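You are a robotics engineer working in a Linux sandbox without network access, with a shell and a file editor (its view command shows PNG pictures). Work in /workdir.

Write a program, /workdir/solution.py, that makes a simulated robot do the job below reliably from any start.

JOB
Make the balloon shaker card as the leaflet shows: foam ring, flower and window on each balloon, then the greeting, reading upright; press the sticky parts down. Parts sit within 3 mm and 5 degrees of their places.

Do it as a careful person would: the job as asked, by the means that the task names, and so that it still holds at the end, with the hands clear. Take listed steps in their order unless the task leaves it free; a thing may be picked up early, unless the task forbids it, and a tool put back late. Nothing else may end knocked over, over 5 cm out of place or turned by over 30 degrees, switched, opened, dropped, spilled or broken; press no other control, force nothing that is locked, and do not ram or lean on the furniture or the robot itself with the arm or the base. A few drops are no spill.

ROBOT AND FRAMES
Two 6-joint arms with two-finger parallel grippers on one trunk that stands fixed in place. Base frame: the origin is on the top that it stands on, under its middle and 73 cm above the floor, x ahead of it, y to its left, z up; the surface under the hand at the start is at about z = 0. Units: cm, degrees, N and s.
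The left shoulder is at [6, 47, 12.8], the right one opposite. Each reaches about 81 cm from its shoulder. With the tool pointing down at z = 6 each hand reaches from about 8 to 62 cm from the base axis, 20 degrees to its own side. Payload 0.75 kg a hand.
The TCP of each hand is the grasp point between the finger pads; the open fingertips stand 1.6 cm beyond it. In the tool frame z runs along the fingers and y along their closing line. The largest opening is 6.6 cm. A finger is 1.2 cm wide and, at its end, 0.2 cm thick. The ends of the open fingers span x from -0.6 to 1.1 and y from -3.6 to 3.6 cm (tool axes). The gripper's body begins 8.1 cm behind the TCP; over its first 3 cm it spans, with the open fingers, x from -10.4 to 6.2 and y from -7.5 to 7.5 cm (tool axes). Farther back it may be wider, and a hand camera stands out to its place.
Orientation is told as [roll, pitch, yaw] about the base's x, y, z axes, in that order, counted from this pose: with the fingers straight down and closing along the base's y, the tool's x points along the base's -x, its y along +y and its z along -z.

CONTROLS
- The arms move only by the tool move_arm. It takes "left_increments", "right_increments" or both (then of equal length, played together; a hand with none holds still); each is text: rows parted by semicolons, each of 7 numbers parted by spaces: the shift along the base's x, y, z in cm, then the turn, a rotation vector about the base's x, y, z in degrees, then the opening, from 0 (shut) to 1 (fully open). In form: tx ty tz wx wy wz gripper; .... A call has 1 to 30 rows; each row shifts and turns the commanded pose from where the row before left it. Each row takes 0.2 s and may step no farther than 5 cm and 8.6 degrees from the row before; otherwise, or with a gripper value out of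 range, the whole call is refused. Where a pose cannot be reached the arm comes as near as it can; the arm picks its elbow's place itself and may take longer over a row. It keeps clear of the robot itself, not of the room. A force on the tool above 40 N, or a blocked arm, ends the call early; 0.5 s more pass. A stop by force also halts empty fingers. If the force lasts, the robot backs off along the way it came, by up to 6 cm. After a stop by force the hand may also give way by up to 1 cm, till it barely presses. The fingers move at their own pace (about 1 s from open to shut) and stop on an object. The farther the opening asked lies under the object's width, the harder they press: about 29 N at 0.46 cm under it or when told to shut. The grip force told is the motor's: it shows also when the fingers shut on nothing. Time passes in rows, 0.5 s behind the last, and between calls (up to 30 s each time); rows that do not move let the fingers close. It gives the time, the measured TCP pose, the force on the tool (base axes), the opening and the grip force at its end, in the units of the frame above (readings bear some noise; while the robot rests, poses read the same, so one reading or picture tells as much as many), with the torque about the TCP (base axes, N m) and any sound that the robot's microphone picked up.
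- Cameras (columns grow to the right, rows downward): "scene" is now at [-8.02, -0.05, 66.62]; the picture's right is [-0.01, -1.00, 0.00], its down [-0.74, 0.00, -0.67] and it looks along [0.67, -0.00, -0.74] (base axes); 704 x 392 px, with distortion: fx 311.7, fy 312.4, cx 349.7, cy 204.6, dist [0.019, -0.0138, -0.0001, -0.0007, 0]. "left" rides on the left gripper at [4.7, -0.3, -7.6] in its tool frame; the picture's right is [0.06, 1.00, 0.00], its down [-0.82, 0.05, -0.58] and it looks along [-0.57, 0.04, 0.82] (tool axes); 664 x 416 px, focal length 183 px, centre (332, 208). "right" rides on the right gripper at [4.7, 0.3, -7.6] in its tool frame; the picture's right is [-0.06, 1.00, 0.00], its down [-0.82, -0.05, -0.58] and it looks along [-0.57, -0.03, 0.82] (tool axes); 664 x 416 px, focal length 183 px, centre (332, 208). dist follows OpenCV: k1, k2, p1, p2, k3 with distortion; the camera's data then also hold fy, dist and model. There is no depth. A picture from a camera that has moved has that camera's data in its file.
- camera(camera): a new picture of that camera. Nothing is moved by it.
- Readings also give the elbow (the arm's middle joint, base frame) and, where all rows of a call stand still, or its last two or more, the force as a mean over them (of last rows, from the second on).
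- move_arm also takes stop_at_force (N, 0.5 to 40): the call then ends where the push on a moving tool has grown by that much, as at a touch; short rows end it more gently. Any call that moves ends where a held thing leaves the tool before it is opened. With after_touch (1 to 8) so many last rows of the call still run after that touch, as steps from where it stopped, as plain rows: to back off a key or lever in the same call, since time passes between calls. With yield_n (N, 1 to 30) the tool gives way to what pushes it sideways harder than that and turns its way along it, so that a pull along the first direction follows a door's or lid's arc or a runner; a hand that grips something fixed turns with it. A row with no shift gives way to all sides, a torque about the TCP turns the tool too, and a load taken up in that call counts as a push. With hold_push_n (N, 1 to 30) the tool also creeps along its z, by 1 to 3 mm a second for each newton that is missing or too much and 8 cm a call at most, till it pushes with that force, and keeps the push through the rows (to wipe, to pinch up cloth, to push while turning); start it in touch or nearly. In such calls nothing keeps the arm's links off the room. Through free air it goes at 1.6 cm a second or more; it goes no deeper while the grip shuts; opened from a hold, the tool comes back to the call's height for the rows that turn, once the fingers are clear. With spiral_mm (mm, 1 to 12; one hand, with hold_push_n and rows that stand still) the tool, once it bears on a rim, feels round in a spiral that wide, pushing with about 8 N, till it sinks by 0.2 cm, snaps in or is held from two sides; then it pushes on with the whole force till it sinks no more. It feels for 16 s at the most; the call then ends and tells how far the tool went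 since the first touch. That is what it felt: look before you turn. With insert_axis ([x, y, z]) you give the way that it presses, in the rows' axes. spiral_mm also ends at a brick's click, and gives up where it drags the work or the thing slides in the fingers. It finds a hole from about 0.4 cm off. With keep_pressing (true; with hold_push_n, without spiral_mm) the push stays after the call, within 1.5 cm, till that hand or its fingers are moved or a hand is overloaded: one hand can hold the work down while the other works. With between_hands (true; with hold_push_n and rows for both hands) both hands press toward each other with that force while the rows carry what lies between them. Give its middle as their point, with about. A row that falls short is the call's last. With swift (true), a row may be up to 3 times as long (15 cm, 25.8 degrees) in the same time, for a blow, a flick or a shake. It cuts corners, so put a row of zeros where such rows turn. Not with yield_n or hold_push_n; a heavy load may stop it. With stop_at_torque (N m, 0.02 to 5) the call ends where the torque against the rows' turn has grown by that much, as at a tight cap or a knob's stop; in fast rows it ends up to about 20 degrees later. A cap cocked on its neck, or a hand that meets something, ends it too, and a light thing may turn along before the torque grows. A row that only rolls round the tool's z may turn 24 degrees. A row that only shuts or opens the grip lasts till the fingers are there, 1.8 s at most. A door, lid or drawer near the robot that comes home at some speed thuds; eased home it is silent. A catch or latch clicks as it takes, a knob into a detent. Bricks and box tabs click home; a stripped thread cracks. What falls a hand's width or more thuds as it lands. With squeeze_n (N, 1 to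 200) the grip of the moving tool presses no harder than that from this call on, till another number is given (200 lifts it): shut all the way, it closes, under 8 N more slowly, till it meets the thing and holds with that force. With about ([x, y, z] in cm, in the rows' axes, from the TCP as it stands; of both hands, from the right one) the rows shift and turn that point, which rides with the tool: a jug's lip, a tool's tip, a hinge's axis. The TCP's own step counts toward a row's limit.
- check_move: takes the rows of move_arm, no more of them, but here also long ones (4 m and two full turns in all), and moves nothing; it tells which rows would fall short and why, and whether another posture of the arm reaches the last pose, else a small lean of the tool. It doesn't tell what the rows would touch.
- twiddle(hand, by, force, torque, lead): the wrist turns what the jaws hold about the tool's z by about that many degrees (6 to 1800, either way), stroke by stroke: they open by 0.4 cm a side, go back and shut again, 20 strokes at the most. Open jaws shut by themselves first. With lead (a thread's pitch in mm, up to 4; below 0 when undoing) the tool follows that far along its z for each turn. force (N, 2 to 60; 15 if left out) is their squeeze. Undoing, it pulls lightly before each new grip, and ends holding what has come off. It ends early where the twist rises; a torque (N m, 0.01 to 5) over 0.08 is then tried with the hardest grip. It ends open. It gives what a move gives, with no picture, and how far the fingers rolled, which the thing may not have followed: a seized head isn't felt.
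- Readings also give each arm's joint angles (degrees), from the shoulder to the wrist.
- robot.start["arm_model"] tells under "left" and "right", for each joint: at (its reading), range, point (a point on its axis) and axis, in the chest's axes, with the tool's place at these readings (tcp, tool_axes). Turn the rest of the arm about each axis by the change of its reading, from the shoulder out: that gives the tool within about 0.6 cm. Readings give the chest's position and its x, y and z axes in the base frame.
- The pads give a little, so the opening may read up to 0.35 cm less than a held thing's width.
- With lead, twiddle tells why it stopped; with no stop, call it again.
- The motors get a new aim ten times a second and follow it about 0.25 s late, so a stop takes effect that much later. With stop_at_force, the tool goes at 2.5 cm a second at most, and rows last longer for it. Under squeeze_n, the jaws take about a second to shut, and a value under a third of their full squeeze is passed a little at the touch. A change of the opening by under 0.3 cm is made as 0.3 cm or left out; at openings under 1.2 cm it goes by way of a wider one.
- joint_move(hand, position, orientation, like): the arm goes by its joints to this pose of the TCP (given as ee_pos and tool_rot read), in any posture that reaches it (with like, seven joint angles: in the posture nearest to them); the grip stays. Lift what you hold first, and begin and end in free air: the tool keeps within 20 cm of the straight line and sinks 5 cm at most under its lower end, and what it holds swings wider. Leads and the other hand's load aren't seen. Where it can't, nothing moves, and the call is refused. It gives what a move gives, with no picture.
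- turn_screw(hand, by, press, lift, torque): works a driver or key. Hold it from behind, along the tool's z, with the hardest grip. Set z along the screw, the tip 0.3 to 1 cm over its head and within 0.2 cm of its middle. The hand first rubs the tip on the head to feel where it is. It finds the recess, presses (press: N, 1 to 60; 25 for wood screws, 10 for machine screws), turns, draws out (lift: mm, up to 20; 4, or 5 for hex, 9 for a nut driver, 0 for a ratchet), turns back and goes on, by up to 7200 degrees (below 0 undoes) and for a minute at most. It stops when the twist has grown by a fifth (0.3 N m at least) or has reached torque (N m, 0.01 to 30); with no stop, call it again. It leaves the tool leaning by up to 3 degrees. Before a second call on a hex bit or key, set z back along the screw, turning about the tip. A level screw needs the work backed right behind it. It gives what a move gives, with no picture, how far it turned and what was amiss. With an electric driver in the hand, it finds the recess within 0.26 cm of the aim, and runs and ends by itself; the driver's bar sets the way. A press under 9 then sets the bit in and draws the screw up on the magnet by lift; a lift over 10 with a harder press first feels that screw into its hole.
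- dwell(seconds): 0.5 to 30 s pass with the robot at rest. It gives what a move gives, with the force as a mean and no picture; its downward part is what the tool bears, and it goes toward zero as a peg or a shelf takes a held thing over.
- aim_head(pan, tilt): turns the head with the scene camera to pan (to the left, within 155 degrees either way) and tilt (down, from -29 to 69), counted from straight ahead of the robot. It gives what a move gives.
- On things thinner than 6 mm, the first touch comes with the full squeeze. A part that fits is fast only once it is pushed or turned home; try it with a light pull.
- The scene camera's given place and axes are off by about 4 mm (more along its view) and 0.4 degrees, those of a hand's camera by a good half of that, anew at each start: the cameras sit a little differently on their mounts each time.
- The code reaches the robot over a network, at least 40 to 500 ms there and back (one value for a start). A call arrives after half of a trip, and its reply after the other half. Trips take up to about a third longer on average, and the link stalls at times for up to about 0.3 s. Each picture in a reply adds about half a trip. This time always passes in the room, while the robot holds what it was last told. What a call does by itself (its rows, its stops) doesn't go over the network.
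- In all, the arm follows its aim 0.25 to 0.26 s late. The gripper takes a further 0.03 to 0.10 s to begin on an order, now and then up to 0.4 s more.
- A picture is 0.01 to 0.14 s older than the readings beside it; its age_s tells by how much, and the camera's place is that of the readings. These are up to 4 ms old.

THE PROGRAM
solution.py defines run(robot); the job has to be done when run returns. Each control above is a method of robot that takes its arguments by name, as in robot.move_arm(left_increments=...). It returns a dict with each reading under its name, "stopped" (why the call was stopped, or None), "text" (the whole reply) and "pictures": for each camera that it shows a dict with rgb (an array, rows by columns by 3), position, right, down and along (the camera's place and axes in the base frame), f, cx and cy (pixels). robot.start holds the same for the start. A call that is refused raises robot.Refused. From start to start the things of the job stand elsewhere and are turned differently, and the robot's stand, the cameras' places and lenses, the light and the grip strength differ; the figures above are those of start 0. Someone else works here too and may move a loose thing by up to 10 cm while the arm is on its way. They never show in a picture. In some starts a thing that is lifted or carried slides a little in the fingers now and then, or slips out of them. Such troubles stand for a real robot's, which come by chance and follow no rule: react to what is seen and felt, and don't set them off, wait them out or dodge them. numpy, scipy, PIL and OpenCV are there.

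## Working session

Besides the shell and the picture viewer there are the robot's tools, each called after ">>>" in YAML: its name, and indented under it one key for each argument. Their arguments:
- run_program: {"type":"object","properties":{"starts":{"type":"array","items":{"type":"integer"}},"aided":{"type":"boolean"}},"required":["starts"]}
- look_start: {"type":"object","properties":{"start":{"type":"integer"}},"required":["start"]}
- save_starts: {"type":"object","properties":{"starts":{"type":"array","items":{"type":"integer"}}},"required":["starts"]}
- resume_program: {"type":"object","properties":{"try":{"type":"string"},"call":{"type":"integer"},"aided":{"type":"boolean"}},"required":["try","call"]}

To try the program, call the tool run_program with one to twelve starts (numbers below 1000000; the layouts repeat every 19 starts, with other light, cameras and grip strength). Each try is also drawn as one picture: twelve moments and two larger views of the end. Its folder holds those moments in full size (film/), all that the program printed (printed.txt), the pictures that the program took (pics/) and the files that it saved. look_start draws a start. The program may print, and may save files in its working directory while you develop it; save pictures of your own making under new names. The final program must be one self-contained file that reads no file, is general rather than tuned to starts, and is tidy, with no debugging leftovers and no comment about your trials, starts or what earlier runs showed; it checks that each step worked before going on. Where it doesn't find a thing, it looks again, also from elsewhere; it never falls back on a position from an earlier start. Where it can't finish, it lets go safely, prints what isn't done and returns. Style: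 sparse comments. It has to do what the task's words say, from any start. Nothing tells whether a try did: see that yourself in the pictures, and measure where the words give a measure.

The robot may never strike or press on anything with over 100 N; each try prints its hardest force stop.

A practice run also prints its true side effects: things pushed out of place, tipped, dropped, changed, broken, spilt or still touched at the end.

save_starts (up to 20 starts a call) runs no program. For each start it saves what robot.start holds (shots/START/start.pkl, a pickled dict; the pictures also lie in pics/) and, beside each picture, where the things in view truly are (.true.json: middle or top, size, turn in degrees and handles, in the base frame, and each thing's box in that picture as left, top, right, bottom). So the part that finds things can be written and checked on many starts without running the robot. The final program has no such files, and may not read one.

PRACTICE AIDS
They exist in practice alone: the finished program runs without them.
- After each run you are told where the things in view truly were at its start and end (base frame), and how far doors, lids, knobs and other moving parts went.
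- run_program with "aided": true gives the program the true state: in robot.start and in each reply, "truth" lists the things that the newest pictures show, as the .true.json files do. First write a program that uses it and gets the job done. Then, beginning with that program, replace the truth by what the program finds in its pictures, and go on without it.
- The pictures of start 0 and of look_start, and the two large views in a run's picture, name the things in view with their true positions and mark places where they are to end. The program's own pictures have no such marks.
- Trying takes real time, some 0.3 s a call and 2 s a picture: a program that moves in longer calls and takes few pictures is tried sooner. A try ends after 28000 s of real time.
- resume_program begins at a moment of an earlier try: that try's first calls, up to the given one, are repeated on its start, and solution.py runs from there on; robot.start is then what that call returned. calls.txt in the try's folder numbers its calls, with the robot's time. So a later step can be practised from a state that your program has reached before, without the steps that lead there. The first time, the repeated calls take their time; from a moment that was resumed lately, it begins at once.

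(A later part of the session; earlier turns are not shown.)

```bash
cd /workdir; cat dev/src/a_geom.py dev/src/b_kit.py dev/src/c_vision.py
```

```text
"""Makes the balloon shaker card: foam rings, flowers, windows, then the greeting.

Lengths are in cm, angles in degrees, forces in N. Poses are 4 x 4 matrices, in the board frame
(under the middle of the cutting mat) unless they belong to an arm.
"""
from contextlib import suppress
from dataclasses import dataclass
from itertools import groupby, product

import cv2
import numpy as np
from scipy.ndimage import gaussian_filter1d
from scipy.optimize import linprog
from scipy.spatial.transform import Rotation


class Trouble(Exception):
    """A step did not work."""


class Slip(Trouble):
    """The fingers felt their load go."""


# ---------------------------------------------------------------- geometry

UP = np.array([0.0, 0.0, 1.0])
inv = np.linalg.inv
norm = np.linalg.norm


def turn(rotvec):
    return Rotation.from_rotvec(rotvec, degrees=True).as_matrix()


def pose(rot=np.eye(3), pos=(0, 0, 0)):
    out = np.eye(4)
    out[:3, :3], out[:3, 3] = rot, pos
    return out


def flat(pos, yaw=0.0):
    return pose(turn(UP * yaw), pos)


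def yaw_of(frame):
    return np.degrees(np.arctan2(-frame[0, 1], frame[1, 1]))


def tilt_of(frame):
    return np.degrees(np.arccos(min(abs(frame[2, 2]), 1.0)))


def apply(frame, points):
    return np.asarray(points) @ frame[:3, :3].T + frame[:3, 3]


def nudge(frame, step):
    """Shifts a frame by step[:3] and turns it in place by step[3:]."""
    return pose(turn(step[3:]) @ frame[:3, :3], frame[:3, 3] + step[:3])


def raised(frame, by):
    return pose(frame[:3, :3], frame[:3, 3] + UP * by)


def at_height(frame, z):
    return raised(frame, z - frame[2, 3])


def levelled(frame, most=0.0):
    """The frame with its tilt cut down to most."""
    axis = np.cross(frame[:3, 2], UP)
    return nudge(frame, np.r_[0, 0, 0, axis / (norm(axis) + 1e-9) * max(tilt_of(frame) - most, 0)])


def apart(a, b):
    return norm((a - b)[:2, 3])


def gap(goal, frame):
    rotvec = Rotation.from_matrix(goal[:3, :3] @ frame[:3, :3].T).as_rotvec(degrees=True)
    return np.r_[goal[:3, 3] - frame[:3, 3], rotvec]


def wrap(angle, period=360.0):
    return (angle + period / 2) % period - period / 2


# An outline is an array of point pairs: a point on an edge and one just ahead, counterclockwise.

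def segment(a, b, step=0.5, trim=0.0):
    a, b = np.array(a, float), np.array(b, float)
    length = norm(b - a)
    count = max(2, round((length - 2 * trim) / step))
    along = trim + (np.arange(count) + 0.5) / count * (length - 2 * trim)
    return a + (along[:, None] + [0, 0.01])[..., None] * (b - a) / length


def rectangle(half, z=0.0, step=0.5, trim=0.0):
    corners = [(half[0] * i, half[1] * j, z) for i, j in ((1, -1), (1, 1), (-1, 1), (-1, -1), (1, -1))]
    return np.concatenate([segment(a, b, step, trim) for a, b in zip(corners, corners[1:])])


def arc(radius, centre=(0, 0, 0), start=0.0, end=360.0, count=72):
    angle = np.radians(start + (np.arange(count)[:, None] + 0.5) / count * (end - start) + [0, 0.3])
    return np.stack([np.cos(angle), np.sin(angle), 0 * angle], -1) * radius + centre


def petals(radius):
    petal = arc(0.3 * radius, (0.7 * radius, 0, 0), -70, 70, 9)
    return np.concatenate([apply(flat((0, 0, 0), angle), petal) for angle in range(0, 360, 45)])


# ---------------------------------------------------------------- the kit

MAT_Z, CARD_Z, STAND_Z = 1.7, 1.8, 2.6
MAT_HALF = np.array([12.0, 37.0])
CARD_HALF = np.array([6.35, 8.9])
GRID = 2.5
RING_THICK = 0.5
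WHITE = (0.11, -0.06)


def tint_of(rgb):
    """Log red/green and log blue/green."""
    logs = np.log(rgb + 10)
    return logs[..., ::2] - logs[..., 1:2]


@dataclass(eq=False)
class Part:
    """A flat part. Its pose is that of its underside's middle; place is where it belongs on the card."""
    name: str
    kind: str
    half: float
    hole: float
    thick: float
    tint: tuple  # against the mat's colour
    place: tuple
    half_length: float = 0.0
    pose: np.ndarray = None
    stand: np.ndarray = None
    astray: bool = False  # it may lie tilted, and on anything

    @property
    def reach(self):
        return max(self.half, self.half_length)

    @property
    def sticky(self):
        return self.kind != "flower"

    @property
    def period(self):
        """The turn after which the part looks the same; None if it is round."""
        return {"flower": 45.0, "greeting": 360.0}.get(self.kind)

    def outline(self):
        if self.kind == "greeting":
            return rectangle((self.half, self.half_length), step=0.2, trim=0.1)
        if self.kind == "flower":
            return petals(self.half)
        return np.concatenate([arc(self.half), arc(self.hole)[:, ::-1]])

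    def rim(self):
        return self.outline()[:, 0] if self.kind == "greeting" else arc(self.half, count=24)[:, 0]

    def beyond(self, xy):
        """How far points lie outside the part's rim."""
        if self.kind == "greeting":
            return (np.abs(xy) - (self.half, self.half_length)).max(-1)
        return norm(xy, axis=-1) - self.half * (0.93 if self.kind == "flower" else 1)

    def depth(self, xy):
        """How far points lie outside the part's coloured face."""
        return np.maximum(self.beyond(xy), self.hole - norm(xy, axis=-1)) if self.hole else self.beyond(xy)

    def covers(self, xy):
        return (self.depth(xy) if self.kind == "ring" else self.beyond(xy)) < 0

    def likeness(self, rgb):
        """From 0 to 1: how much of the part's colour there is in balanced pixels."""
        tint, own = tint_of(rgb), np.array(self.tint, np.float32)
        if self.kind == "ring":
            return np.exp(-np.square(tint - own).sum(-1) / (2 * 0.07 ** 2)) * np.clip(rgb.mean(-1) / 65 - 2, 0.3, 1)
        along, aside = tint @ own / (own @ own), tint @ (own[::-1] * [-1, 1]) / (own @ own)
        return np.clip(1.3 * (along - 1.5 * np.abs(aside)) - 0.1, 0, 1).astype(np.float32)


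def kit():
    """The parts, in the leaflet's order."""
    pink, teal, orange = (2.0, 5.3), (2.9, -0.7), (1.5, -5.8)
    return [
        Part("large ring", "ring", 2.8, 2.26, RING_THICK, WHITE, (*pink, 0)),
        Part("medium ring", "ring", 2.4, 1.86, RING_THICK, WHITE, (*teal, 0)),
        Part("small ring", "ring", 2.0, 1.46, RING_THICK, WHITE, (*orange, 0)),
        Part("gold flower", "flower", 1.6, 0.53, 0.3, (0.31, -1.2), (*pink, 0)),
        Part("purple flower", "flower", 1.25, 0.42, 0.3, (0.47, 0.62), (*teal, 0)),
        Part("red flower", "flower", 0.9, 0.3, 0.3, (1.1, 0.05), (*orange, 0)),
        Part("pink window", "window", 2.9, 2.24, 0.12, (0.8, 0.33), (*pink, RING_THICK)),
        Part("teal window", "window", 2.5, 1.85, 0.12, (-0.85, 0.0), (*teal, RING_THICK)),
        Part("orange window", "window", 2.1, 1.43, 0.12, (0.57, -0.85), (*orange, RING_THICK)),
        Part("greeting", "greeting", 0.9, 0.0, 0.3, (-0.12, 0.52), (-4.4, 0.0, 0), half_length=4.2),
    ]


def grid_lines():
    x, y = MAT_HALF - 1
    xs = np.r_[-x, np.arange(-(x // GRID), x // GRID + 1) * GRID, x]
    ys = np.r_[-y, np.arange(-(y // GRID), y // GRID + 1) * GRID, y]
    return np.concatenate([segment((v, -y, MAT_Z), (v, y, MAT_Z), 0.62) for v in xs] +
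                          [segment((-x, v, MAT_Z), (x, v, MAT_Z), 0.62) for v in ys])


MAT_GRID = grid_lines()
MAT_RIM = rectangle(MAT_HALF, MAT_Z, 0.6)
CARD_RIM = rectangle(CARD_HALF, 0.0, 0.3, 0.3)


# ---------------------------------------------------------------- vision

FIXED = 0.01  # prior for what is known not to change
LEVEL_PRIOR = [0.3, 0.3, FIXED, FIXED, FIXED, 5]
TILTED_PRIOR = [0.3, 0.3, 0.2, 8, 8, 5]
WIDE_REACHES = (8, 5, 3, 2, 2)
COLOURED_LAYER = {"flower": (0.14, 0.2), "greeting": (0.22, 0.25)}  # heights over the underside


def camera_pose(picture):
    axes = np.transpose([picture["right"], picture["down"], picture["along"]])
    return pose(Rotation.from_matrix(axes).as_matrix(), picture["position"])


class View:
    """A picture, with its camera's pose in the board frame."""

    def __init__(self, picture, camera):
        self.rgb = np.asarray(picture["rgb"], np.float32)
        self.focal = np.array([picture["f"], picture.get("fy", picture["f"])])
        self.centre = np.array([picture["cx"], picture["cy"]]) - 0.5
        self.dist = picture.get("dist")
        self.camera = camera
        self.free = np.ones(self.rgb.shape[:2], np.uint8)

    def project(self, points, camera=None):
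        camera = self.camera if camera is None else camera
        local = (points - camera[:3, 3]) @ camera[:3, :3]
        xy = local[..., :2] / np.maximum(local[..., 2:], 0.05)
        if self.dist is not None:
            r2 = np.minimum((xy ** 2).sum(-1, keepdims=True), 3.0)
            xy = xy * (1 + self.dist[0] * r2 + self.dist[1] * r2 ** 2)
        return xy * self.focal + self.centre

    def sample(self, uv, image=None):
        image = self.rgb if image is None else image
        grid = np.clip(uv, -9, 9999).astype(np.float32).reshape(len(uv), -1, 2)
        return cv2.remap(image, grid, None, cv2.INTER_LINEAR).reshape(uv.shape[:-1] + image.shape[2:])

    def sees(self, uv):
        return self.sample(uv, self.free) > 0

    def hide(self, points, margin=3):
        outline = np.clip(self.project(points), -5000, 5000).astype(np.int32)
        cv2.fillPoly(self.free, [outline], 0)
        cv2.polylines(self.free, [outline], True, 0, 2 * margin)

    def balance(self, points):
        """Scales the colours so that the mat at these points is mid grey."""
        uv = self.project(points)
        seen = self.sample(uv)[self.sees(uv)]
        if len(seen) > 10:
            tints = tint_of(seen)
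            alike = norm(tints[:, None] - tints, axis=-1) < 0.025
            self.rgb = self.rgb * (130 / (np.median(seen[alike[alike.sum(1).argmax()]], axis=0) + 1))

    def match(self, measure, depth, centre, span, size, scale, yaws=(0.0,)):
        """Slides a shape over a level plane; returns its best pose and how far it stands out there."""
        band = 0.25 + 1.5 / scale
        rim = int((size + band) * scale)
        x, y = (np.arange(-n, n + 1) / scale for n in (np.multiply(span, scale).astype(int) + rim))
        points = np.stack(np.meshgrid(x, y, [0], indexing="ij"), -1)[:, :, 0] + centre
        uv = self.project(points)
        seen = self.sees(uv).astype(np.float32)
        image = measure(self.sample(uv)) * seen
        stencil = np.stack(np.mgrid[-rim:rim + 1, -rim:rim + 1], -1) / scale

        def mean(mask):
            mask = mask.astype(np.float32) / np.float32(mask.sum())
            total, cover = (cv2.matchTemplate(layer, mask, cv2.TM_CCORR) for layer in (image, seen))
            return total / np.where(cover > 0.5, cover, np.nan)

        best, found = -1.0, flat(centre)
        for yaw in yaws:
            outside = depth(stencil @ turn(UP * yaw)[:2, :2])
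            inner, outer = mean((outside < 0) & (outside > -2 * band)), mean((outside > 0.1) & (outside < band))
            score = np.nan_to_num((inner - outer) / (np.abs(inner) + np.abs(outer) + 0.3), nan=-1)
            i, j = np.unravel_index(score.argmax(), score.shape)
            if score[i, j] > best:
                best, found = score[i, j], flat(points[i + rim, j + rim], yaw)
        return found, float(best)

    def seek(self, uv, reach, respond):
        """Looks across each point of a projected outline for the peak of respond(colour profile)."""
        tangent = uv[:, 1] - uv[:, 0]
        tangent /= norm(tangent, axis=1, keepdims=True) + 1e-9
        normal = tangent[:, ::-1] * [-1, 1]
        offsets = np.arange(-2 * reach - 8, 2 * reach + 9) / 2
        across = uv[:, :1] + offsets[:, None] * normal[:, None]
        profile = sum(self.sample(across + k * tangent[:, None]) for k in (-1, 0, 1)) / 3
        free = cv2.erode(self.sample(across, self.free), np.ones((1, 7), np.uint8))
        response = (respond(profile) * free)[:, 7:-7]
        best = response[:, 1:-1].argmax(1) + 1
        a, b, c = (response[np.arange(len(uv)), best + k] for k in (-1, 0, 1))
        peak = (b >= a) & (b >= c) & (a > 0) & (c > 0)
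        offset = offsets[7:-7][best] + 0.25 * (a - c) / np.minimum(a - 2 * b + c, -1e-6) * peak
        return normal, offset, np.clip(b, 0, 1) * peak


def slope(signal, sigma=1.5):
    return gaussian_filter1d(signal, sigma, axis=1, order=1) * sigma * 2.5


def ridge(signal):
    middle = gaussian_filter1d(signal, 1.3, axis=1)
    left, right = np.roll(middle, 5, 1), np.roll(middle, -5, 1)
    return middle - (left + right) / 2 - np.abs(left - right) * 0.3


def soft(response, half):
    response = np.maximum(response, 0)
    return response / (response + half)


def blueness(rgb):
    return np.log((rgb[..., 2] + 10) / (rgb[..., 0] + 10))


def lightness(rgb):
    return np.log(np.clip(rgb.mean(-1), 100, 220))


def mat_rim(profile):
    return soft(-slope(blueness(profile), 2.0) - 0.15, 0.4)


def bright_rim(profile):
    grey = profile.mean(-1)
    return soft(-slope(grey) / (gaussian_filter1d(grey, 4, axis=1) + 10) - 0.1, 0.4)


def dark_rim(profile):
    grey = profile.mean(-1)
    return soft(slope(grey) / (gaussian_filter1d(grey, 4, axis=1) + 10) - 0.1, 0.4)


def light_line(profile):
    grey = profile.mean(-1)
    return soft(ridge(grey) / (gaussian_filter1d(grey, 6, axis=1) + 10) - 0.015, 0.06)


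def align(view, features, prior, reaches):
    """Fits a small motion so that outlines fall on their edges in the picture.

    A feature is (outline, respond, place), where place(points, step) projects points under the motion;
    prior is the motion's expected size. Returns the motion and, for each feature, how many of its points
    were in view and how many found their edge.
    """
    step = np.zeros(len(prior))
    stiffness = np.diag(1 / np.square(prior))
    seen, found = np.zeros((2, len(features)))
    for reach in reaches:
        rows = []
        for index, (outline, respond, place) in enumerate(features):
            uv = place(outline, step)
            keep = view.sees(uv[:, 0]) if len(uv) else []
            seen[index] = np.sum(keep)
            if seen[index]:
                normal, offset, weight = view.seek(uv[keep], reach, respond)
                moved = [place(outline[keep, 0], step + 0.01 * e) - uv[keep, 0] for e in np.eye(len(step))]
                jacobian = (np.array(moved) * normal).sum(-1).T / 0.01
                rows.append(np.column_stack([jacobian, offset, weight, np.full(len(offset), index)]))
        if not rows:
            break
        rows = np.concatenate(rows)
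        jacobian, (offset, weight, owner) = rows[:, :-3], rows[:, -3:].T
        change = np.zeros(len(step))
        for scale in np.geomspace(reach / 2, max(reach / 8, 0.35), 8):
            w = weight / (1 + ((offset - jacobian @ change) / scale) ** 2) ** 2
            change = np.linalg.solve(jacobian.T @ (jacobian * w[:, None]) + stiffness,
                                     jacobian.T @ (w * offset) - stiffness @ step)
        step += change
        hits = (np.abs(offset - jacobian @ change) < 0.7) & (weight > 0.15)
        found = np.bincount(owner[hits].astype(int), minlength=len(features))
    return step, seen, found


def fit_part(view, part, guess, prior, reaches=(5, 3, 2, 2), squash=0.0, axes=np.eye(3)):
    """Refines a part's pose on its silhouette; also returns the share of the outline that fits."""
    def moved(step):
        return nudge(guess, (step.reshape(2, 3) @ axes.T).ravel())

    def colour_edge(profile):
        grey = profile.mean(-1)
        change = norm(slope(profile - 0.7 * grey[..., None]), axis=-1) / (gaussian_filter1d(grey, 6, axis=1) + 10)
        like = gaussian_filter1d(part.likeness(profile), 1.0, axis=1)
        return soft(change - 0.015, 0.12) * soft(np.roll(like, 3, 1) - 0.6 * np.roll(like, -4, 1), 0.03)

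    def place(points, step):
        return view.project(apply(moved(step), points))

    layer = COLOURED_LAYER.get(part.kind, (0, part.thick))
    bottom, top = (part.outline() * [1 + squash / 2, 1 - squash, 1] + UP * z for z in layer)
    outward = np.cross(bottom[:, 1] - bottom[:, 0], UP) / norm(bottom[:, 1] - bottom[:, 0], axis=1)[:, None]
    sight = apply(inv(guess), view.camera[:3, 3]) - bottom[:, 0]
    wall = (sight * outward).sum(-1) / norm(sight, axis=1)
    features = [(np.where(wall[:, None, None] > 0, bottom, top), colour_edge, place)]
    if part.kind == "ring":
        features.append((top[wall > 0.25], bright_rim, place))
    step, seen, found = align(view, features, prior, reaches)
    return moved(step), found[0] / max(seen[0], 0.4 * len(top))


def find_part(view, part, centre, span, scale, yaws=None):
    """Searches around centre for a part that lies level; returns its rough pose and a score."""
    if part.kind != "greeting":
        yaws = (0.0,)
    elif yaws is None:
        yaws = np.arange(-90.0, 90.0, 6.0)
    size = np.hypot(part.half, part.half_length)
    top, score = view.match(part.likeness, part.depth, centre + UP * part.thick * 0.6, span, size, scale, yaws)
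    return raised(top, -part.thick * 0.6), score


def on_petals(view, part, guess):
    """Turns a flower's guessed pose onto its petals."""
    if part.kind != "flower":
        return guess
    rim = arc(0.93 * part.half, UP * part.thick * 0.6, count=96)[:, 0]
    uv = view.project(apply(guess, rim))
    like = part.likeness(view.sample(uv))
    seen = view.sees(uv)
    wave = ((like - (like * seen).sum() / max(seen.sum(), 1)) * seen * np.exp(8j * np.arctan2(rim[:, 1], rim[:, 0])))
    return guess @ flat((0, 0, 0), np.angle(wave.sum(), deg=True) / 8)


def reads_backward(view, part):
    """Tells by the gap between the greeting's words, which lies before its middle."""
    x, y = np.meshgrid(np.linspace(-0.25, 0.25, 7), np.linspace(-1.0, 1.0, 41))
    uv = view.project(apply(part.pose, np.stack([x, y, np.full_like(x, part.thick)], -1)))
    ink = gaussian_filter1d(view.sample(uv)[..., 0].mean(1), 2.0)
    return view.sees(uv).all() and ink[:20].min() < 0.8 * ink[21:].min()
```

```bash
cd /workdir; cat dev/src/d_board.py dev/src/e_arm.py
```

```text
class Board:
    """The cutting mat in the base frame, with the card and the parts on it."""

    def __init__(self):
        self.frame = np.eye(4)
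        self.card = None
        self.card_off = 0.0  # how far from its known pose the last hand view showed it
        self.parts = kit()

    def home(self, part):
        return self.card @ pose(pos=part.place)

    def on_card(self, points, margin=0.0):
        return (np.abs(apply(inv(self.card), points)[..., :2]) < CARD_HALF + margin).all(-1)

    def surface(self, points, without):
        """The height of whatever lies under these points, but for one part."""
        height = np.where(self.on_card(points), CARD_Z, MAT_Z)
        for part in self.parts:
            if part.stand is not None:
                inside = -part.beyond(apply(inv(part.stand), points)[..., :2])
                boss = 0.2 * (part.kind == "ring") * (inside > 0.6)
                height = np.maximum(height, (STAND_Z + boss) * (inside > 0.3))
            if part is not without and part.pose is not None:
                top = part.pose[2, 3] + part.thick
                height = np.maximum(height, top * part.covers(apply(inv(part.pose), points)[..., :2]))
        return height

    def rest(self, part, frame):
        """The pose in which a part comes to lie when it is let down from a level pose."""
        grid = np.mgrid[-22:23, -22:23].reshape(2, -1).T * part.reach / 22
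        xy = grid[part.covers(grid)]
        heights = self.surface(apply(frame, np.c_[xy, np.zeros(len(xy))]), part)
        along_x, along_y, z = linprog([0, 0, 1], -np.c_[xy, np.ones(len(xy))], -heights, bounds=(None, None)).x
        return at_height(frame, z) @ pose(turn(np.degrees(np.arctan([along_y, -along_x, 0]))))

    def recognise(self, view, part, centre, span):
        """Finds a part that may lie tilted and at any height; returns its pose and the share of it that fits."""
        found, score = find_part(view, part, np.r_[centre[:2], np.clip(centre[2], MAT_Z, STAND_Z)], (span, span), 7.0)
        if score < 0.05:
            return found, 0.0
        eye = view.camera[:3, 3]
        sight = (found[:3, 3] - eye) / (found[2, 3] - eye[2])
        heading = yaw_of(part.pose) + wrap(yaw_of(found) - yaw_of(part.pose), 180)

        def level_at(z):
            return flat(eye + sight * (z - eye[2]), heading)

        levels = [CARD_Z if self.on_card(found[:3, 3]) else MAT_Z] + [STAND_Z] * (part.stand is None)
        guesses = [level_at(z) for z in levels]
        fits = [fit_part(view, part, on_petals(view, part, guess), LEVEL_PRIOR) for guess in guesses]
        for z in np.arange(MAT_Z, STAND_Z + 0.7, 0.15):
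            lying = self.rest(part, level_at(z))
            if abs(lying[2, 3] - z) < 0.16 and all(norm(gap(lying, other)) > 0.3 for other in guesses):
                guesses.append(lying)
        for guess in guesses:
            fitted, share = fit_part(view, part, on_petals(view, part, guess), TILTED_PRIOR, WIDE_REACHES)
            lying = self.rest(part, flat(fitted[:3, 3], yaw_of(fitted)))
            lying[:2, 3] += sight[:2] * (lying[2, 3] - fitted[2, 3])
            settled, settled_share = fit_part(view, part, lying, LEVEL_PRIOR)
            fits.append((settled, settled_share) if settled_share > share - 0.05 else (fitted, share - 0.05))
        return max(fits, key=lambda fit: fit[1])

    def find(self, picture):
        """Finds the mat and the card in a picture of the scene camera; returns that view."""
        def box(half):
            return lambda xy: (np.abs(xy) - half).max(-1)

        view = View(picture, camera_pose(picture))
        mat, _ = view.match(blueness, box(MAT_HALF), np.array([35, 0, MAT_Z]), (20, 30), norm(MAT_HALF), 1.0,
                            np.arange(-45.0, 46.0, 1.5))
        camera = inv(at_height(mat, 0)) @ view.camera
        rim = MAT_RIM, mat_rim, lambda points, step: view.project(points, nudge(camera, step))
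        step, seen, found = align(view, [rim], [1, 1, 0.5, 0.3, 0.3, 1], [8, 4, 2, 2])
        log("mat", step, seen, found)
        if found[0] < 0.35 * len(MAT_RIM):
            raise Trouble("the cutting mat is not in sight")
        view.camera = nudge(camera, step)
        frame = camera_pose(picture) @ inv(view.camera)
        frame = flat(apply(frame, UP * MAT_Z) * [1, 1, 0], yaw_of(frame))
        if self.card is None or norm(gap(frame, self.frame)) > 1.5:
            self.frame = frame
        view.balance(MAT_GRID[:, 0] + [0.9, 0.9, 0])

        card, _ = view.match(lightness, box(CARD_HALF), UP * CARD_Z, MAT_HALF - 5, norm(CARD_HALF), 3.0,
                             np.arange(-90.0, 90.0, 3.0))
        rim = CARD_RIM, bright_rim, lambda points, step: view.project(apply(nudge(card, step), points))
        step, seen, found = align(view, [rim], [0.5, 0.5, 0.01, 0.01, 0.01, 2], [3, 2, 2])
        log("card", 0, card[:2, 3], yaw_of(card), step, seen, found)
        if found[0] < 0.4 * len(CARD_RIM):
            raise Trouble("the card is not in sight")
        ways = [flat(nudge(card, step)[:3, 3], yaw_of(card) + step[5] + yaw) for yaw in (0, 180)]
        if self.card is None:
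            self.card = max(ways, key=lambda way: self.pinkness(view, way))
        card = min(ways, key=lambda way: norm(gap(way, self.card)))
        if self.card_off > 1 or apart(card, self.card) > 1:
            self.move_card(card)
        return view

    def move_card(self, card):
        for part in self.parts:
            if part.pose is not None and self.on_card(part.pose[:3, 3]):
                part.pose = card @ inv(self.card) @ part.pose
        self.card, self.card_off = card, 0.0

    def pinkness(self, view, card):
        largest = self.parts[0]
        points = apply(card, arc(largest.half / 2, largest.place)[:, 0])
        return np.median(tint_of(view.sample(view.project(points)))[:, 0])

    def track(self, view):
        """Corrects a hand camera's pose on the mat's grid and rim, and the card's pose with it."""
        def fit(camera, wide):
            def on_mat(points, step):
                return view.project(points, nudge(camera, step[:6]))

            def on_card(points, step):
                return on_mat(apply(self.card @ flat((*step[6:8], 0), step[8]), points), step)

            def near(outline, distance):
                return outline[norm(outline[:, 0] - camera[:3, 3], axis=1) < distance]

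            prior = [0.8, 0.8, 0.8, 3, 3, 3]
            if wide:
                features = [(near(MAT_RIM, 60), mat_rim, on_mat), (CARD_RIM, bright_rim, on_card)]
                step, _, _ = align(view, features, prior + [0.01] * 3, [30, 20, 10, 5, 3])
                return fit(nudge(camera, step[:6]), False)
            grid = near(MAT_GRID[~self.on_card(MAT_GRID[:, 0], 0.6)], 2.2 * (camera[2, 3] - MAT_Z))
            features = [(grid, light_line, on_mat), (near(MAT_RIM, 40), mat_rim, on_mat),
                        (CARD_RIM, bright_rim, on_card)]
            step, seen, found = align(view, features, prior + [0.07, 0.07, 0.25], [7, 4, 2, 2])
            return found.sum(), nudge(camera, step[:6]), step[6:], seen, found

        support, camera, shift, seen, found = max((fit(view.camera, wide) for wide in (False, True)),
                                                  key=lambda result: result[0])
        log("track", seen, found, shift)
        if support < max(60, 0.25 * seen.sum()):
            raise Trouble("the hand camera has lost the mat")
        view.camera = camera
        if seen[2] > 50 and norm(camera[:3, 3] - self.card[:3, 3]) < 22:
            self.card_off = 0.0 if found[2] > 0.4 * seen[2] else self.card_offset(view)
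            if found[2] > 50:
                self.card = self.card @ flat((*shift[:2], 0), shift[2])
        points = MAT_GRID[:, 0] + [0.9, 0.9, 0]
        view.balance(points[~self.on_card(points, 1.0) & (norm(points - camera[:3, 3], axis=1) < 25)])

    def card_offset(self, view):
        """How far the card has been lifted or shifted; infinite if it does not show nearby."""
        rim = CARD_RIM, bright_rim, lambda points, step: view.project(apply(nudge(self.card, step), points))
        step, seen, found = align(view, [rim], [0.3, 0.3, 0.3, 2, 2, 1], [16, 8, 4, 2, 2])
        log("say", "card offset", step, seen, found)
        return norm(step[:3]) if found[0] > 0.4 * seen[0] else np.inf


# ---------------------------------------------------------------- arms

DOWN = np.diag([-1.0, 1.0, -1.0])
TIP = pose(pos=(0.25, 0.0, 1.6))  # middle of the fingertips' ends in the tool frame
MAX_OPENING = 6.6
JOINTS = [0, 1, 3, 4, 5, 6]
JOINT_PLAY = np.array([0.14, 0.85, 0.33, 0.12, 0.17, 0.11])  # half the dead band that friction leaves
JOINT_SCATTER = np.array([0.06, 0.13, 0.2, 0.11, 0.2, 0.1])
JOINT_STIFFNESS = np.array([7.0, 7.0, 8.0, 3.0, 3.0, 3.0])  # N cm per square degree
SHOULDER = [1]
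LEVEL_JOINTS = [0, 3, 4, 5]  # these hardly change the fingertips' height


def level(pos, yaw, lean=0.0):
    """A pose of the fingertips: pointing down, leaning outward about their closing line."""
    return pose(turn(UP * yaw) @ turn([0, -lean, 0]) @ DOWN, pos)


def eased(count):
    return 1 - np.linspace(1, 0, count + 1)[1:] ** 1.4


class Chain:
    """Kinematics of one arm, from its joints to the fingertips."""

    def __init__(self, model, chest):
        self.at = np.array(model["at"])[JOINTS]
        self.range = np.array(model["range"])[JOINTS]
        self.points = apply(chest, np.array(model["point"])[JOINTS])
        axes = np.array(model["axis"])[JOINTS] @ chest[:3, :3].T
        self.axes = axes / norm(axes, axis=1, keepdims=True)
        tool = pose(Rotation.from_matrix(np.transpose(model["tool_axes"])).as_matrix(), model["tcp"])
        self.end = chest @ tool @ TIP

    def forward(self, q):
        frame, axes, points = np.eye(4), [], []
        for rot, axis, point in zip(turn(self.axes * (q - self.at)[:, None]), self.axes, self.points):
            axes.append(frame[:3, :3] @ axis)
            points.append(apply(frame, point))
            frame = frame @ pose(rot, point - rot @ point)
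        end = frame @ self.end
        return end, np.vstack([np.radians(np.cross(axes, end[:3, 3] - points).T), np.transpose(axes)])

    def inverse(self, goal, q):
        for _ in range(30):
            end, jacobian = self.forward(q)
            change = np.linalg.solve(jacobian.T @ jacobian + 1e-5 * np.eye(6), jacobian.T @ gap(goal, end))
            q = q + change / max(1.0, np.abs(change).max() / 15)
            if np.abs(change).max() < 1e-3:
                break
        return q

    def reaches(self, goal, q):
        """Whether a pose can be had with the elbow well bent and no joint near its stop."""
        q = self.inverse(goal, q)
        return (norm(gap(goal, self.forward(q)[0])) < 0.05 and q[2] > 44
                and (np.abs(q - self.range.mean(1)) < np.diff(self.range)[:, 0] / 2 - 5).all())


class Arm:
    """Moves the fingertips by the arm's readings, leading each joint by the play that its friction leaves."""

    def __init__(self, robot, side):
        self.robot, self.side = robot, side
        start = robot.start
        self.chain = Chain(start["arm_model"][side], pose(np.transpose(start["chest axes"]), start["chest position"]))
        self.read(start)
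        self.aim = self.end
        self.grip = min(self.width / MAX_OPENING, 1.0)
        self.bands = np.column_stack([np.zeros(6), JOINT_PLAY])
        self.doubt = np.array([np.diag([0.3 + play, 0.2 * play]) ** 2 for play in JOINT_PLAY])

    def read(self, reply):
        rot = Rotation.from_euler("xyz", reply[self.side + "_tool_rot"], degrees=True).as_matrix() @ DOWN
        self.end = pose(rot, reply[self.side + "_ee_pos"]) @ TIP
        q = np.array(reply[self.side + "_joint angles"])[JOINTS]
        end, jacobian = self.chain.forward(q)
        weight = jacobian.T / np.square([0.02, 0.02, 0.02, 0.08, 0.08, 0.08])
        self.q = q + np.linalg.solve(weight @ jacobian + np.eye(6) / 0.06 ** 2, weight @ gap(self.end, end))
        self.width = reply[self.side + "_gripper_width"]
        self.squeeze = reply[self.side + "_finger_force"]
        self.force = np.array(reply.get(self.side + "_mean force", reply[self.side + "_wrist_force"]))

    def send(self, aims, **options):
        rows, still = [], all(aim is self.aim for aim in aims)
        for aim in aims:
            step = gap(aim @ inv(TIP), self.aim @ inv(TIP))
            count = int(max(norm(step[:3]) / 4.9, norm(step[3:]) / 8.4)) + 1
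            rows += [" ".join(f"{v:.4f}" for v in (*step / count, self.grip))] * count
            self.aim = aim
        for first in range(0, len(rows), 30):
            reply = self.robot.move_arm(**{self.side + "_increments": ";".join(rows[first:first + 30])}, **options)
            self.read(reply)
            log("move", self.side, self.aim, reply)
            if reply["stopped"]:
                if not still:
                    self.resume()
                raise (Slip if "held thing" in reply["stopped"] else Trouble)(reply["stopped"])

    def swing(self, goal):
        """Moves by the joints to a pose in free air, after which the commanded pose is known exactly."""
        tool = goal @ inv(TIP)
        angles = Rotation.from_matrix(tool[:3, :3] @ DOWN).as_euler("xyz", degrees=True)
        like = np.insert(self.chain.inverse(goal, self.q), 2, 0.0)
        self.read(self.robot.joint_move(hand=self.side, position=tool[:3, 3].tolist(), orientation=angles.tolist(),
                                        like=like.tolist()))
        self.aim = goal

    def resume(self):
        """Gives the arm a known aim where it stands, after a call that ended early."""
        self.aim = self.end
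        with suppress(self.robot.Refused):
            self.swing(self.chain.forward(self.q + self.band(self.q)[0])[0])

    def band(self, q):
        """Middle and half width of each joint's dead band; the shoulder's grows with its load."""
        return self.bands[:, 0], self.bands[:, 1] + 0.6 * np.sin(np.radians(q[1])) * np.eye(6)[1]

    def follow(self, path, free=True):
        """Runs the joints through a path and leaves them free of strain; in free air it learns their play."""
        start, last = self.q, self.chain.inverse(self.aim, self.q)
        ways = np.sign(np.diff(path, axis=0, prepend=[start]))
        middle, half = self.band(start)
        aims = list(np.linspace(last, start + middle + ways[0] * half * 0.9, 4)[1:])
        for q, way in zip(path, ways):
            middle, half = self.band(q)
            aims.append(q + middle + way * half)
        aims += [aims[-1], aims[-1], q + middle]
        moving = ways.any(0)
        self.send([self.chain.forward(np.where(moving, aim, last))[0] for aim in aims])
        log("learn", self.side, start, q, self.q, way, aims[-2] - self.q, self.bands.copy(), None, free)
        self.doubt += np.diag([0.008, 0.003]) ** 2 * (np.abs(q - start).max() + 3) ** 2
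        for j in np.flatnonzero(moving & free):
            row = np.array([1, way[j]])
            gain = self.doubt[j] @ row / (row @ self.doubt[j] @ row + JOINT_SCATTER[j] ** 2)
            self.bands[j] += gain * np.clip(q[j] - self.q[j], -1.5, 1.5)
            self.doubt[j] -= np.outer(gain, row @ self.doubt[j])
        self.bands[:, 0] += 0.5 * (q - self.q) * (~moving & free)

    def move(self, goal, speed):
        """Goes along a straight line, at speed cm a row."""
        q, path = self.q, []
        origin, total = self.chain.forward(q)[0], gap(goal, self.end)
        for share in eased(int(max(norm(total[:3]) / speed, norm(total[3:]) / 7) * 1.4) + 3):
            q = self.chain.inverse(nudge(origin, total * share), q)
            path.append(q)
        if norm(gap(nudge(origin, total), self.chain.forward(q)[0])) > 0.5:
            raise Trouble(f"the {self.side} arm cannot reach that far")
        self.follow(np.array(path))

    def trim(self, step, joints, free=True):
        """Makes a short step with those of the joints whose help outweighs their scatter."""
        tolerance = np.array([0.05, 0.05, 0.1, 1.5, 1.5, 0.6])
        jacobian, step = self.chain.forward(self.q)[1] / tolerance[:, None], step / tolerance
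        options = []
        for mask in list(product((False, True), repeat=len(joints)))[1:]:
            chosen, change = np.compress(mask, joints), np.zeros(6)
            change[chosen] = np.linalg.lstsq(jacobian[:, chosen], step, rcond=None)[0]
            scatter = np.square(jacobian * JOINT_SCATTER)[:, chosen].sum()
            options.append((np.square(step - jacobian @ change).sum() + 0.5 * scatter, change))
        change = min(options, key=lambda option: option[0])[1]
        with suppress(Slip):
            self.follow(self.q + np.outer(eased(3 + int(np.abs(change).max() * 1.5)), change), free)

    def shoulder_step(self, rise):
        """How the fingertips move when the shoulder alone raises them by so much."""
        column = self.chain.forward(self.q)[1][:, SHOULDER[0]]
        return column * rise / column[2]

    def push(self, force, seconds):
        """Bears straight down with about this force; returns the force felt."""
        q = self.q
        levers = -self.chain.forward(q)[1][2]
        middle, half = self.band(q)
        slack = np.sign(levers) * half * (np.abs(levers) > 0.15)

        def bear(forces):
            leads = [levers * f / JOINT_STIFFNESS + slack * min(f / 3, 1) for f in forces]
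            self.send([self.chain.forward(q + middle + lead)[0] for lead in leads])

        bear([*np.linspace(0, force, 7), *[force] * 3])
        self.read(self.robot.dwell(seconds=seconds))
        felt = self.force[2]
        bear(np.linspace(force, 0, 4))
        return felt

    def set_opening(self, width, squeeze=200):
        self.grip = min(width / MAX_OPENING, 1.0)
        with suppress(Slip):
            self.send([self.aim] * 2, squeeze_n=squeeze)
```

```bash
cd /workdir; cat dev/src/f_hand.py dev/src/z_dev.py; cat dev/score.py; cat dev/EXP.py; cat dev/QUEUE.txt
```

```text
TRAVEL_Z = 6.0
FINGER_SHADE = np.array([(0.49, 0, 0), (1.3, 1.94, -4), (1.3, 30, -4), (-9, 30, -7), (-9, 0, -7),
                         (-2.6, 0.3, -6), (-0.49, 0, 0)])


def finger_edges(width):
    edge = np.concatenate([segment((1.04, 1.36, -2.69), (0.49, 0.168, 0), 0.2, 0.3),
                           segment((0.49, 0, 0), (-0.49, 0, 0), 0.07, 0.15),
                           segment((-0.49, 0, 0), (-1.45, 0.268, -2.69), 0.2, 0.3)]) + [0, width / 2, 0]
    return np.concatenate([edge, edge[:, ::-1] * [1, -1, 1]])


class Hand(Arm):
    """An arm guided by its camera, which tells how far the fingertips truly are from their reading."""

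    def __init__(self, robot, side, board):
        super().__init__(robot, side)
        self.board = board
        self.outward = 1 if side == "left" else -1
        self.rest = level((30, 40 * self.outward, 24), -45 * self.outward)
        self.rest_q = self.chain.inverse(self.rest, self.q)
        self.parked = False
        self.error = np.zeros(6)
        self.mount = inv(self.end) @ camera_pose(robot.start["pictures"][side])
        self.calibrated = False
        self.load = None
        self.held = None  # the load's pose between the fingertips
        self.source = None  # where the fingertips took it up

    @property
    def tip(self):
        return nudge(inv(self.board.frame) @ self.end, self.error)

    def reading_for(self, tip):
        return self.board.frame @ nudge(tip, -self.error)

    def reaches(self, tip):
        return all(self.chain.reaches(self.reading_for(at_height(tip, z)), self.rest_q) for z in (tip[2, 3], TRAVEL_Z))

    def go(self, tip, speed=3.0):
        for _ in range(6):
            try:
                return self.move(self.reading_for(tip), speed)
            except Slip:
                if self.load:
                    self.inspect()
        raise Trouble("the load keeps slipping")

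    def rise(self, z=TRAVEL_Z):
        if self.tip[2, 3] < z - 0.7:
            self.go(at_height(self.tip, z), speed=0.8)

    def park(self):
        if not self.parked:
            if self.end[2, 3] < 18:
                self.rise()
                self.move(nudge(at_height(self.end, 14), np.r_[-2, 6 * self.outward, 0, 0, 0, 0]), 3.0)
            self.swing(self.rest)
            self.parked = True

    def travel(self, tip):
        """Goes over the things on the board to a place above tip."""
        if self.parked:
            self.parked = False
            self.go(nudge(at_height(tip, 12), np.r_[-1, 4 * self.outward, 0, 0, 0, 0]), speed=4.0)
            if not self.calibrated:
                self.calibrate()
        if apart(tip, self.tip) > 1.5 or self.tip[2, 3] > TRAVEL_Z:
            self.rise()
            self.go(at_height(tip, TRAVEL_Z))
        elif norm(gap(tip, self.tip)[3:]) > 10:
            self.go(at_height(tip, self.tip[2, 3]))

    def let_go(self):
        """Opens and rises; what may still be in the fingers is first brought back to where it was taken up."""
        if self.parked:
            return
        if self.load:
            self.load.pose, self.load = self.tip @ self.held, None
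            if self.width > 0.5:
                with suppress(Trouble, self.robot.Refused):
                    self.rise()
                    self.travel(self.source)
                    self.go(raised(self.source, 0.9), speed=1.0)
        with suppress(Trouble, self.robot.Refused):
            self.set_opening(self.width + 0.7)
            self.rise()

    def picture(self):
        reply = self.robot.camera(camera=self.side)
        self.truth = reply.get("truth")  # dev
        return reply["pictures"][self.side]

    def calibrate(self):
        """Finds where the camera sits on the hand, from the outline of the open fingers."""
        self.set_opening(MAX_OPENING)
        view = View(self.picture(), self.mount)
        edges = finger_edges(self.width), dark_rim, lambda points, step: view.project(points, nudge(self.mount, step))
        step, seen, found = align(view, [edges], [0.3, 0.3, 0.3, 0.25, 0.25, 0.25], [24, 16, 8, 4, 2, 2])
        log("calib", self.side, step, seen, found)
        if found[0] < 0.7 * seen[0]:
            raise Trouble(f"the {self.side} camera does not show the fingers clearly")
        self.mount, self.calibrated = nudge(self.mount, step), True
        self.track(view)

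    def look(self):
        return self.track(View(self.picture(), self.mount))

    def track(self, view):
        view.camera = self.tip @ self.mount
        for side in (1, -1):
            view.hide(apply(self.tip, (FINGER_SHADE + [0, self.width / 2, 0]) * [1, side, 1]))
        free = view.free.copy()
        if self.load:
            view.hide(apply(self.tip @ self.held, self.load.rim()), 6)
        log("pre", self.side, cv2.imencode(".jpg", view.rgb.astype(np.uint8), [1, 95])[1], view.camera, self.mount, self.width, self.truth, self.board.card, self.load and self.load.name, self.held, state(self.board))
        self.board.track(view)
        view.free = free
        self.error = gap(view.camera @ inv(self.mount), inv(self.board.frame) @ self.end)
        log("look", self.side, self.tip, self.error, self.board.card)
        return view

    def inspect(self):
        """Measures how the load sits between the fingers."""
        view, part = self.look(), self.load
        part.pose = self.tip @ self.held
        if self.width < 2 * part.half - 0.8 or self.squeeze < 0.3:
            raise Trouble("it has slipped from the fingers")
        squash = max(1 - (self.width + 0.05) / (2 * part.half), 0) * (part.kind == "ring")
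        prior = [0.3, 0.1, 0.15, 1.5, 5, 5 if part.period else FIXED]
        axes = flat((0, 0, 0), yaw_of(self.tip))[:3, :3]
        found, _ = find_part(view, part, part.pose[:3, 3], (1.2, 1.2), 10.0, yaw_of(part.pose) + np.arange(-20, 21, 4))
        if part.kind != "greeting":
            found = on_petals(view, part, pose(part.pose[:3, :3], found[:3, 3]))
        same, slid = (fit_part(view, part, guess, prior, WIDE_REACHES, squash, axes) for guess in (part.pose, found))
        fitted, share = slid if slid[1] > same[1] + 0.03 else same
        log("part", part.name, "held", fitted, slid[1] - same[1], share)
        if share > 0.35:
            self.held, part.pose = inv(self.tip) @ fitted, fitted
        elif part.kind != "ring":  # white foam hardly shows over the white card
            raise Trouble("it does not sit right in the fingers")

    def miss(self, goal):
        """The way to a pose, as a step in the base frame."""
        return (gap(goal, self.tip).reshape(2, 3) @ self.board.frame[:3, :3].T).ravel()

    def settle(self, goal, width, height, room, sink=0.0):
        """Brings the fingertips within width and height of a goal that has so much room under it.

        The shoulder sees to the height and the other joints to the rest, which is always put right first.
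        They may end lower by sink.
        """
        extra = 0.0
        for attempt in range(18):
            miss, slack = self.miss(goal), 1 + attempt / 15
            above = -miss[2]
            there, touching = -sink - height * slack < above < height * slack, above + room < 0.06
            aside = miss * [1, 1, 0, 1, 1, 1] if there else miss - self.shoulder_step(miss[2])
            slack *= 2.5 if touching else 1
            off = norm(aside[:2]) > width * slack + 0.15 * max(above - 0.3, 0) or abs(aside[5]) > slack
            log("say", "  settle", aside, above)
            if off and not touching:
                self.trim(aside, LEVEL_JOINTS)
            elif off:
                self.trim(self.shoulder_step(0.3), SHOULDER, free=False)
            elif there:
                break
            else:
                drop = above - 0.25 if above > 0.6 and room < 0.5 else above + np.sign(above) * extra
                self.trim(self.shoulder_step(-drop), SHOULDER, free=room + min(above, above - drop) > 0.1)
                stuck = abs(self.miss(goal)[2] + above) < 0.04
                if stuck and 0 < above < 0.25 - room:
                    break
                extra = min(extra + 0.1, 0.3) * stuck

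    def hover(self, goal, height):
        """The pose from which the shoulder alone lowers the fingertips onto goal."""
        return nudge(goal, (self.shoulder_step(height).reshape(2, 3) @ self.board.frame[:3, :3]).ravel())


import pickle, traceback, os, copy
LOG = []
np.set_printoptions(precision=2, suppress=True, linewidth=200)
def log(*a):
    LOG.append(a)
    if a[0] == 'say': OUT.append(' '.join(fmt(x) for x in a[1:]))
OUT = []
CKPT = {}
def fmt(x): return ' '.join(map(fmt, x)) if isinstance(x, tuple) else f'{x:.2f}' if isinstance(x, float) else str(x)
class Proxy:
    def __init__(s, r): s.r, s.n, s.start, s.Refused, s.cut = r, 0, r.start, r.Refused, None
    def __getattr__(s, k):
        def f(**a):
            s.n += 1
            if s.cut and k == 'move_arm':
                key = next(x for x in a if 'increments' in x); rows = [r.split() for r in a[key].split(';')]
                if norm(np.array(rows, float)[:, :2].sum(0)) > 3:
                    for r in rows[int(s.cut[0] * len(rows)):]: r[6] = f'{s.cut[1]:.3f}'
                    a[key], s.cut = ';'.join(map(' '.join, rows)), None
            s.last = getattr(s.r, k)(**a)
            return s.last
        return f
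def snap(job, tag):
    b = job.board
    CKPT.setdefault(tag, copy.deepcopy(dict(n=job.robot.n, board={k: v for k, v in vars(b).items() if k != 'parts'}, parts=[vars(p) for p in b.parts],
        hands=[{k: (v.name if k == 'load' and v else v) for k, v in vars(h).items() if k not in ('robot', 'board', 'chain')} for h in job.hands])))
def restore(robot, run, tag):
    c = pickle.load(open(f'/workdir/runs/{run}/ckpt.pkl', 'rb'))
    robot.start, c = c['start'], c[tag]
    robot.n = c['n']
    job = Job(robot)
    vars(job.board).update(c['board'])
    for p, d in zip(job.board.parts, c['parts']): vars(p).update(d)
    for h, d in zip(job.hands, c['hands']):
        vars(h).update(d); h.load = next((p for p in job.board.parts if p.name == h.load), None)
    return job
def hook(name):
    real = getattr(Job, name)
    def f(self, part, *a, **k):
        snap(self, f'{name} {part.name} {self.robot.n}'); log('say', f'== {name} {part.name} {self.robot.n}')
        return real(self, part, *a, **k)
    setattr(Job, name, f)
for name in ('mount', 'search', 'press'): hook(name)
def state(board): return copy.deepcopy([vars(p) for p in board.parts])
DROP = eval(open('/workdir/dev/DROP.txt').read()) if os.path.exists('/workdir/dev/DROP.txt') else None
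real_travel = Hand.travel
dropped, rng = set(), None
def travel(self, tip):
    global rng
    rng = rng or np.random.default_rng(int(abs(self.robot.start['left_ee_pos'][1]) * 1000))
    part = self.load
    if DROP and part and part.name not in dropped and any(w in part.name for w in DROP):
        dropped.add(part.name)
        self.robot.cut = rng.uniform(0.2, 0.72), min((self.width + 0.9) / MAX_OPENING, 1.0)
        log('say', 'DROPPED', part.name, self.robot.cut[0])
        real_travel(self, tip)
        self.set_opening(self.grip * MAX_OPENING, SQUEEZE)
    else:
        real_travel(self, tip)
Hand.travel = travel
def truth(hand, *words):
    return [(t['name'][:14], t['centre'], t['yaw'], t['tilt']) for t in hand.robot.last.get('truth') or [] if any(w in t['name'] for w in words)]
VARIANT = [1, PRESS_SECONDS]
def heights(job, tag):
    T = job.robot.camera(camera='scene').get('truth') or []
    out = ' '.join(f"{t['name'][:6].strip()} {t['centre'][2]}" for t in T if any(w in t['name'] for w in ('ring', 'window', 'greeting', 'flower', 'printed')) and (t['centre'][2] < 5 or 'printed' in t['name']))
    real_print(tag, VARIANT, 'low:', out); log('say', tag, out); log('truth', tag, T)
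def tilt_test(job):
    part = job.board.parts[1]
    hand = job.by_distance(part.pose)[0]
    log('truth', 'before', job.robot.camera(camera='scene').get('truth'))
    job.use(hand)
    def goal(): return level(job.board.home(part)[:3, 3] + UP * 0.15, -65 * hand.outward)
    hand.travel(goal()); hand.set_opening(5.8); hand.go(hand.hover(goal(), 1.0), speed=1.0); hand.look()
    hand.settle(goal(), 0.1, 0.08, 0.15)
    hand.set_opening(3.5, 14)
    with suppress(Slip): hand.trim(hand.shoulder_step(0.6), SHOULDER)
    p = hand.tip[:3, 3] * [1, 1, 0]
    for z, lean in ((6, 0), (14, 0), (16, 25), (18, 50), (19, 75)):
        hand.go(level(p + UP * z, -65 * hand.outward, lean), speed=0.8)
    job.robot.dwell(seconds=3)
    job.robot.aim_head(pan=0, tilt=50)
    heights(job, 'TILT')
    for z, lean in ((17, 35), (14, 0), (3.0, 0)):
        hand.go(level(p + UP * z, -65 * hand.outward, lean), speed=1.0)
if os.path.exists('/workdir/dev/TILT.txt'):
    real_job_run = Job.run
    def job_run(self):
        options = eval(open('/workdir/dev/TILT.txt').read())
        VARIANT[:] = options[int(abs(self.robot.start['left_ee_pos'][1]) * 100 + abs(self.robot.start['right_ee_pos'][0]) * 100) % len(options)]
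        real_job_run(self); snap(self, f'end {self.robot.n}'); tilt_test(self)
    Job.run = job_run
real_print = print
def print(*a):
    if os.path.exists('/workdir/dev/EXP.py') or ':' not in a[0] or a[0][0].isupper(): real_print(*a)
real_run = run
def run(robot):
    robot = Proxy(robot)
    try:
        if os.path.exists('/workdir/dev/EXP.py'):
            exec(open('/workdir/dev/EXP.py').read(), {**globals(), 'robot': robot})
        else:
            real_run(robot)
    except Exception:
        OUT.append(traceback.format_exc()); print(OUT[-1][-400:])
    finally:
        CKPT['start'] = {k: v for k, v in robot.start.items() if k != 'truth'}
        pickle.dump(LOG, open('log.pkl', 'wb')); pickle.dump(CKPT, open('ckpt.pkl', 'wb')); open('say.txt', 'w').write('\n'.join(OUT) + '\n')
import pickle,sys,numpy as np,glob
def log(*a):pass
for f in('a_geom','b_kit'): exec(open(f'src/{f}.py').read())
from ev import tname,by_of
K={p.name:p for p in kit()}
np.set_printoptions(precision=2,suppress=True,linewidth=200)
for run in sys.argv[1:]:
    L=pickle.load(open(f'{run}/log.pkl','rb'));res={};npl={};tr=[];done=[];card=None
    for l in L:
        if l[0]=='pre':
            T=l[6] or [];c=[t for t in T if 'printed' in t['name']];card=c[0] if c else card
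            for n,p in K.items():
                t=tname(T,n)
                if t and card: res[n]=(norm((np.array(t['centre'])-apply(flat(card['centre'],card['yaw']+90),p.place))[:2]),wrap(t['yaw']-card['yaw'],p.period or 360),t['tilt'])
        if l[0]=='say' and l[1]=='PLACED': npl[l[2]]=npl.get(l[2],0)+1
        if l[0]=='say' and l[1]=='TROUBLE': tr.append(l[2]+': '+str(l[3])[:22])
        if l[0]=='say' and l[1]=='DONE': done.append(l[3]*0.3)
    print(run[-12:],'est',np.array(done),'\n      true',np.array([res.get(n,[np.nan])[0] for n in K]),'turn',[int(res[n][1]) for n in K if n in res],'tilt',max([r[2] for r in res.values()],default=0),{k:v for k,v in npl.items() if v>1},tr if '-t' not in run else '')
job = restore(robot, '055_start212', 'press greeting 61')
P = {p.name: p for p in job.board.parts}
VARIANT[:] = 2, 0.8
job.press(P['greeting'])
job.use(None); robot.dwell(seconds=15)
tilt_test(job)
```

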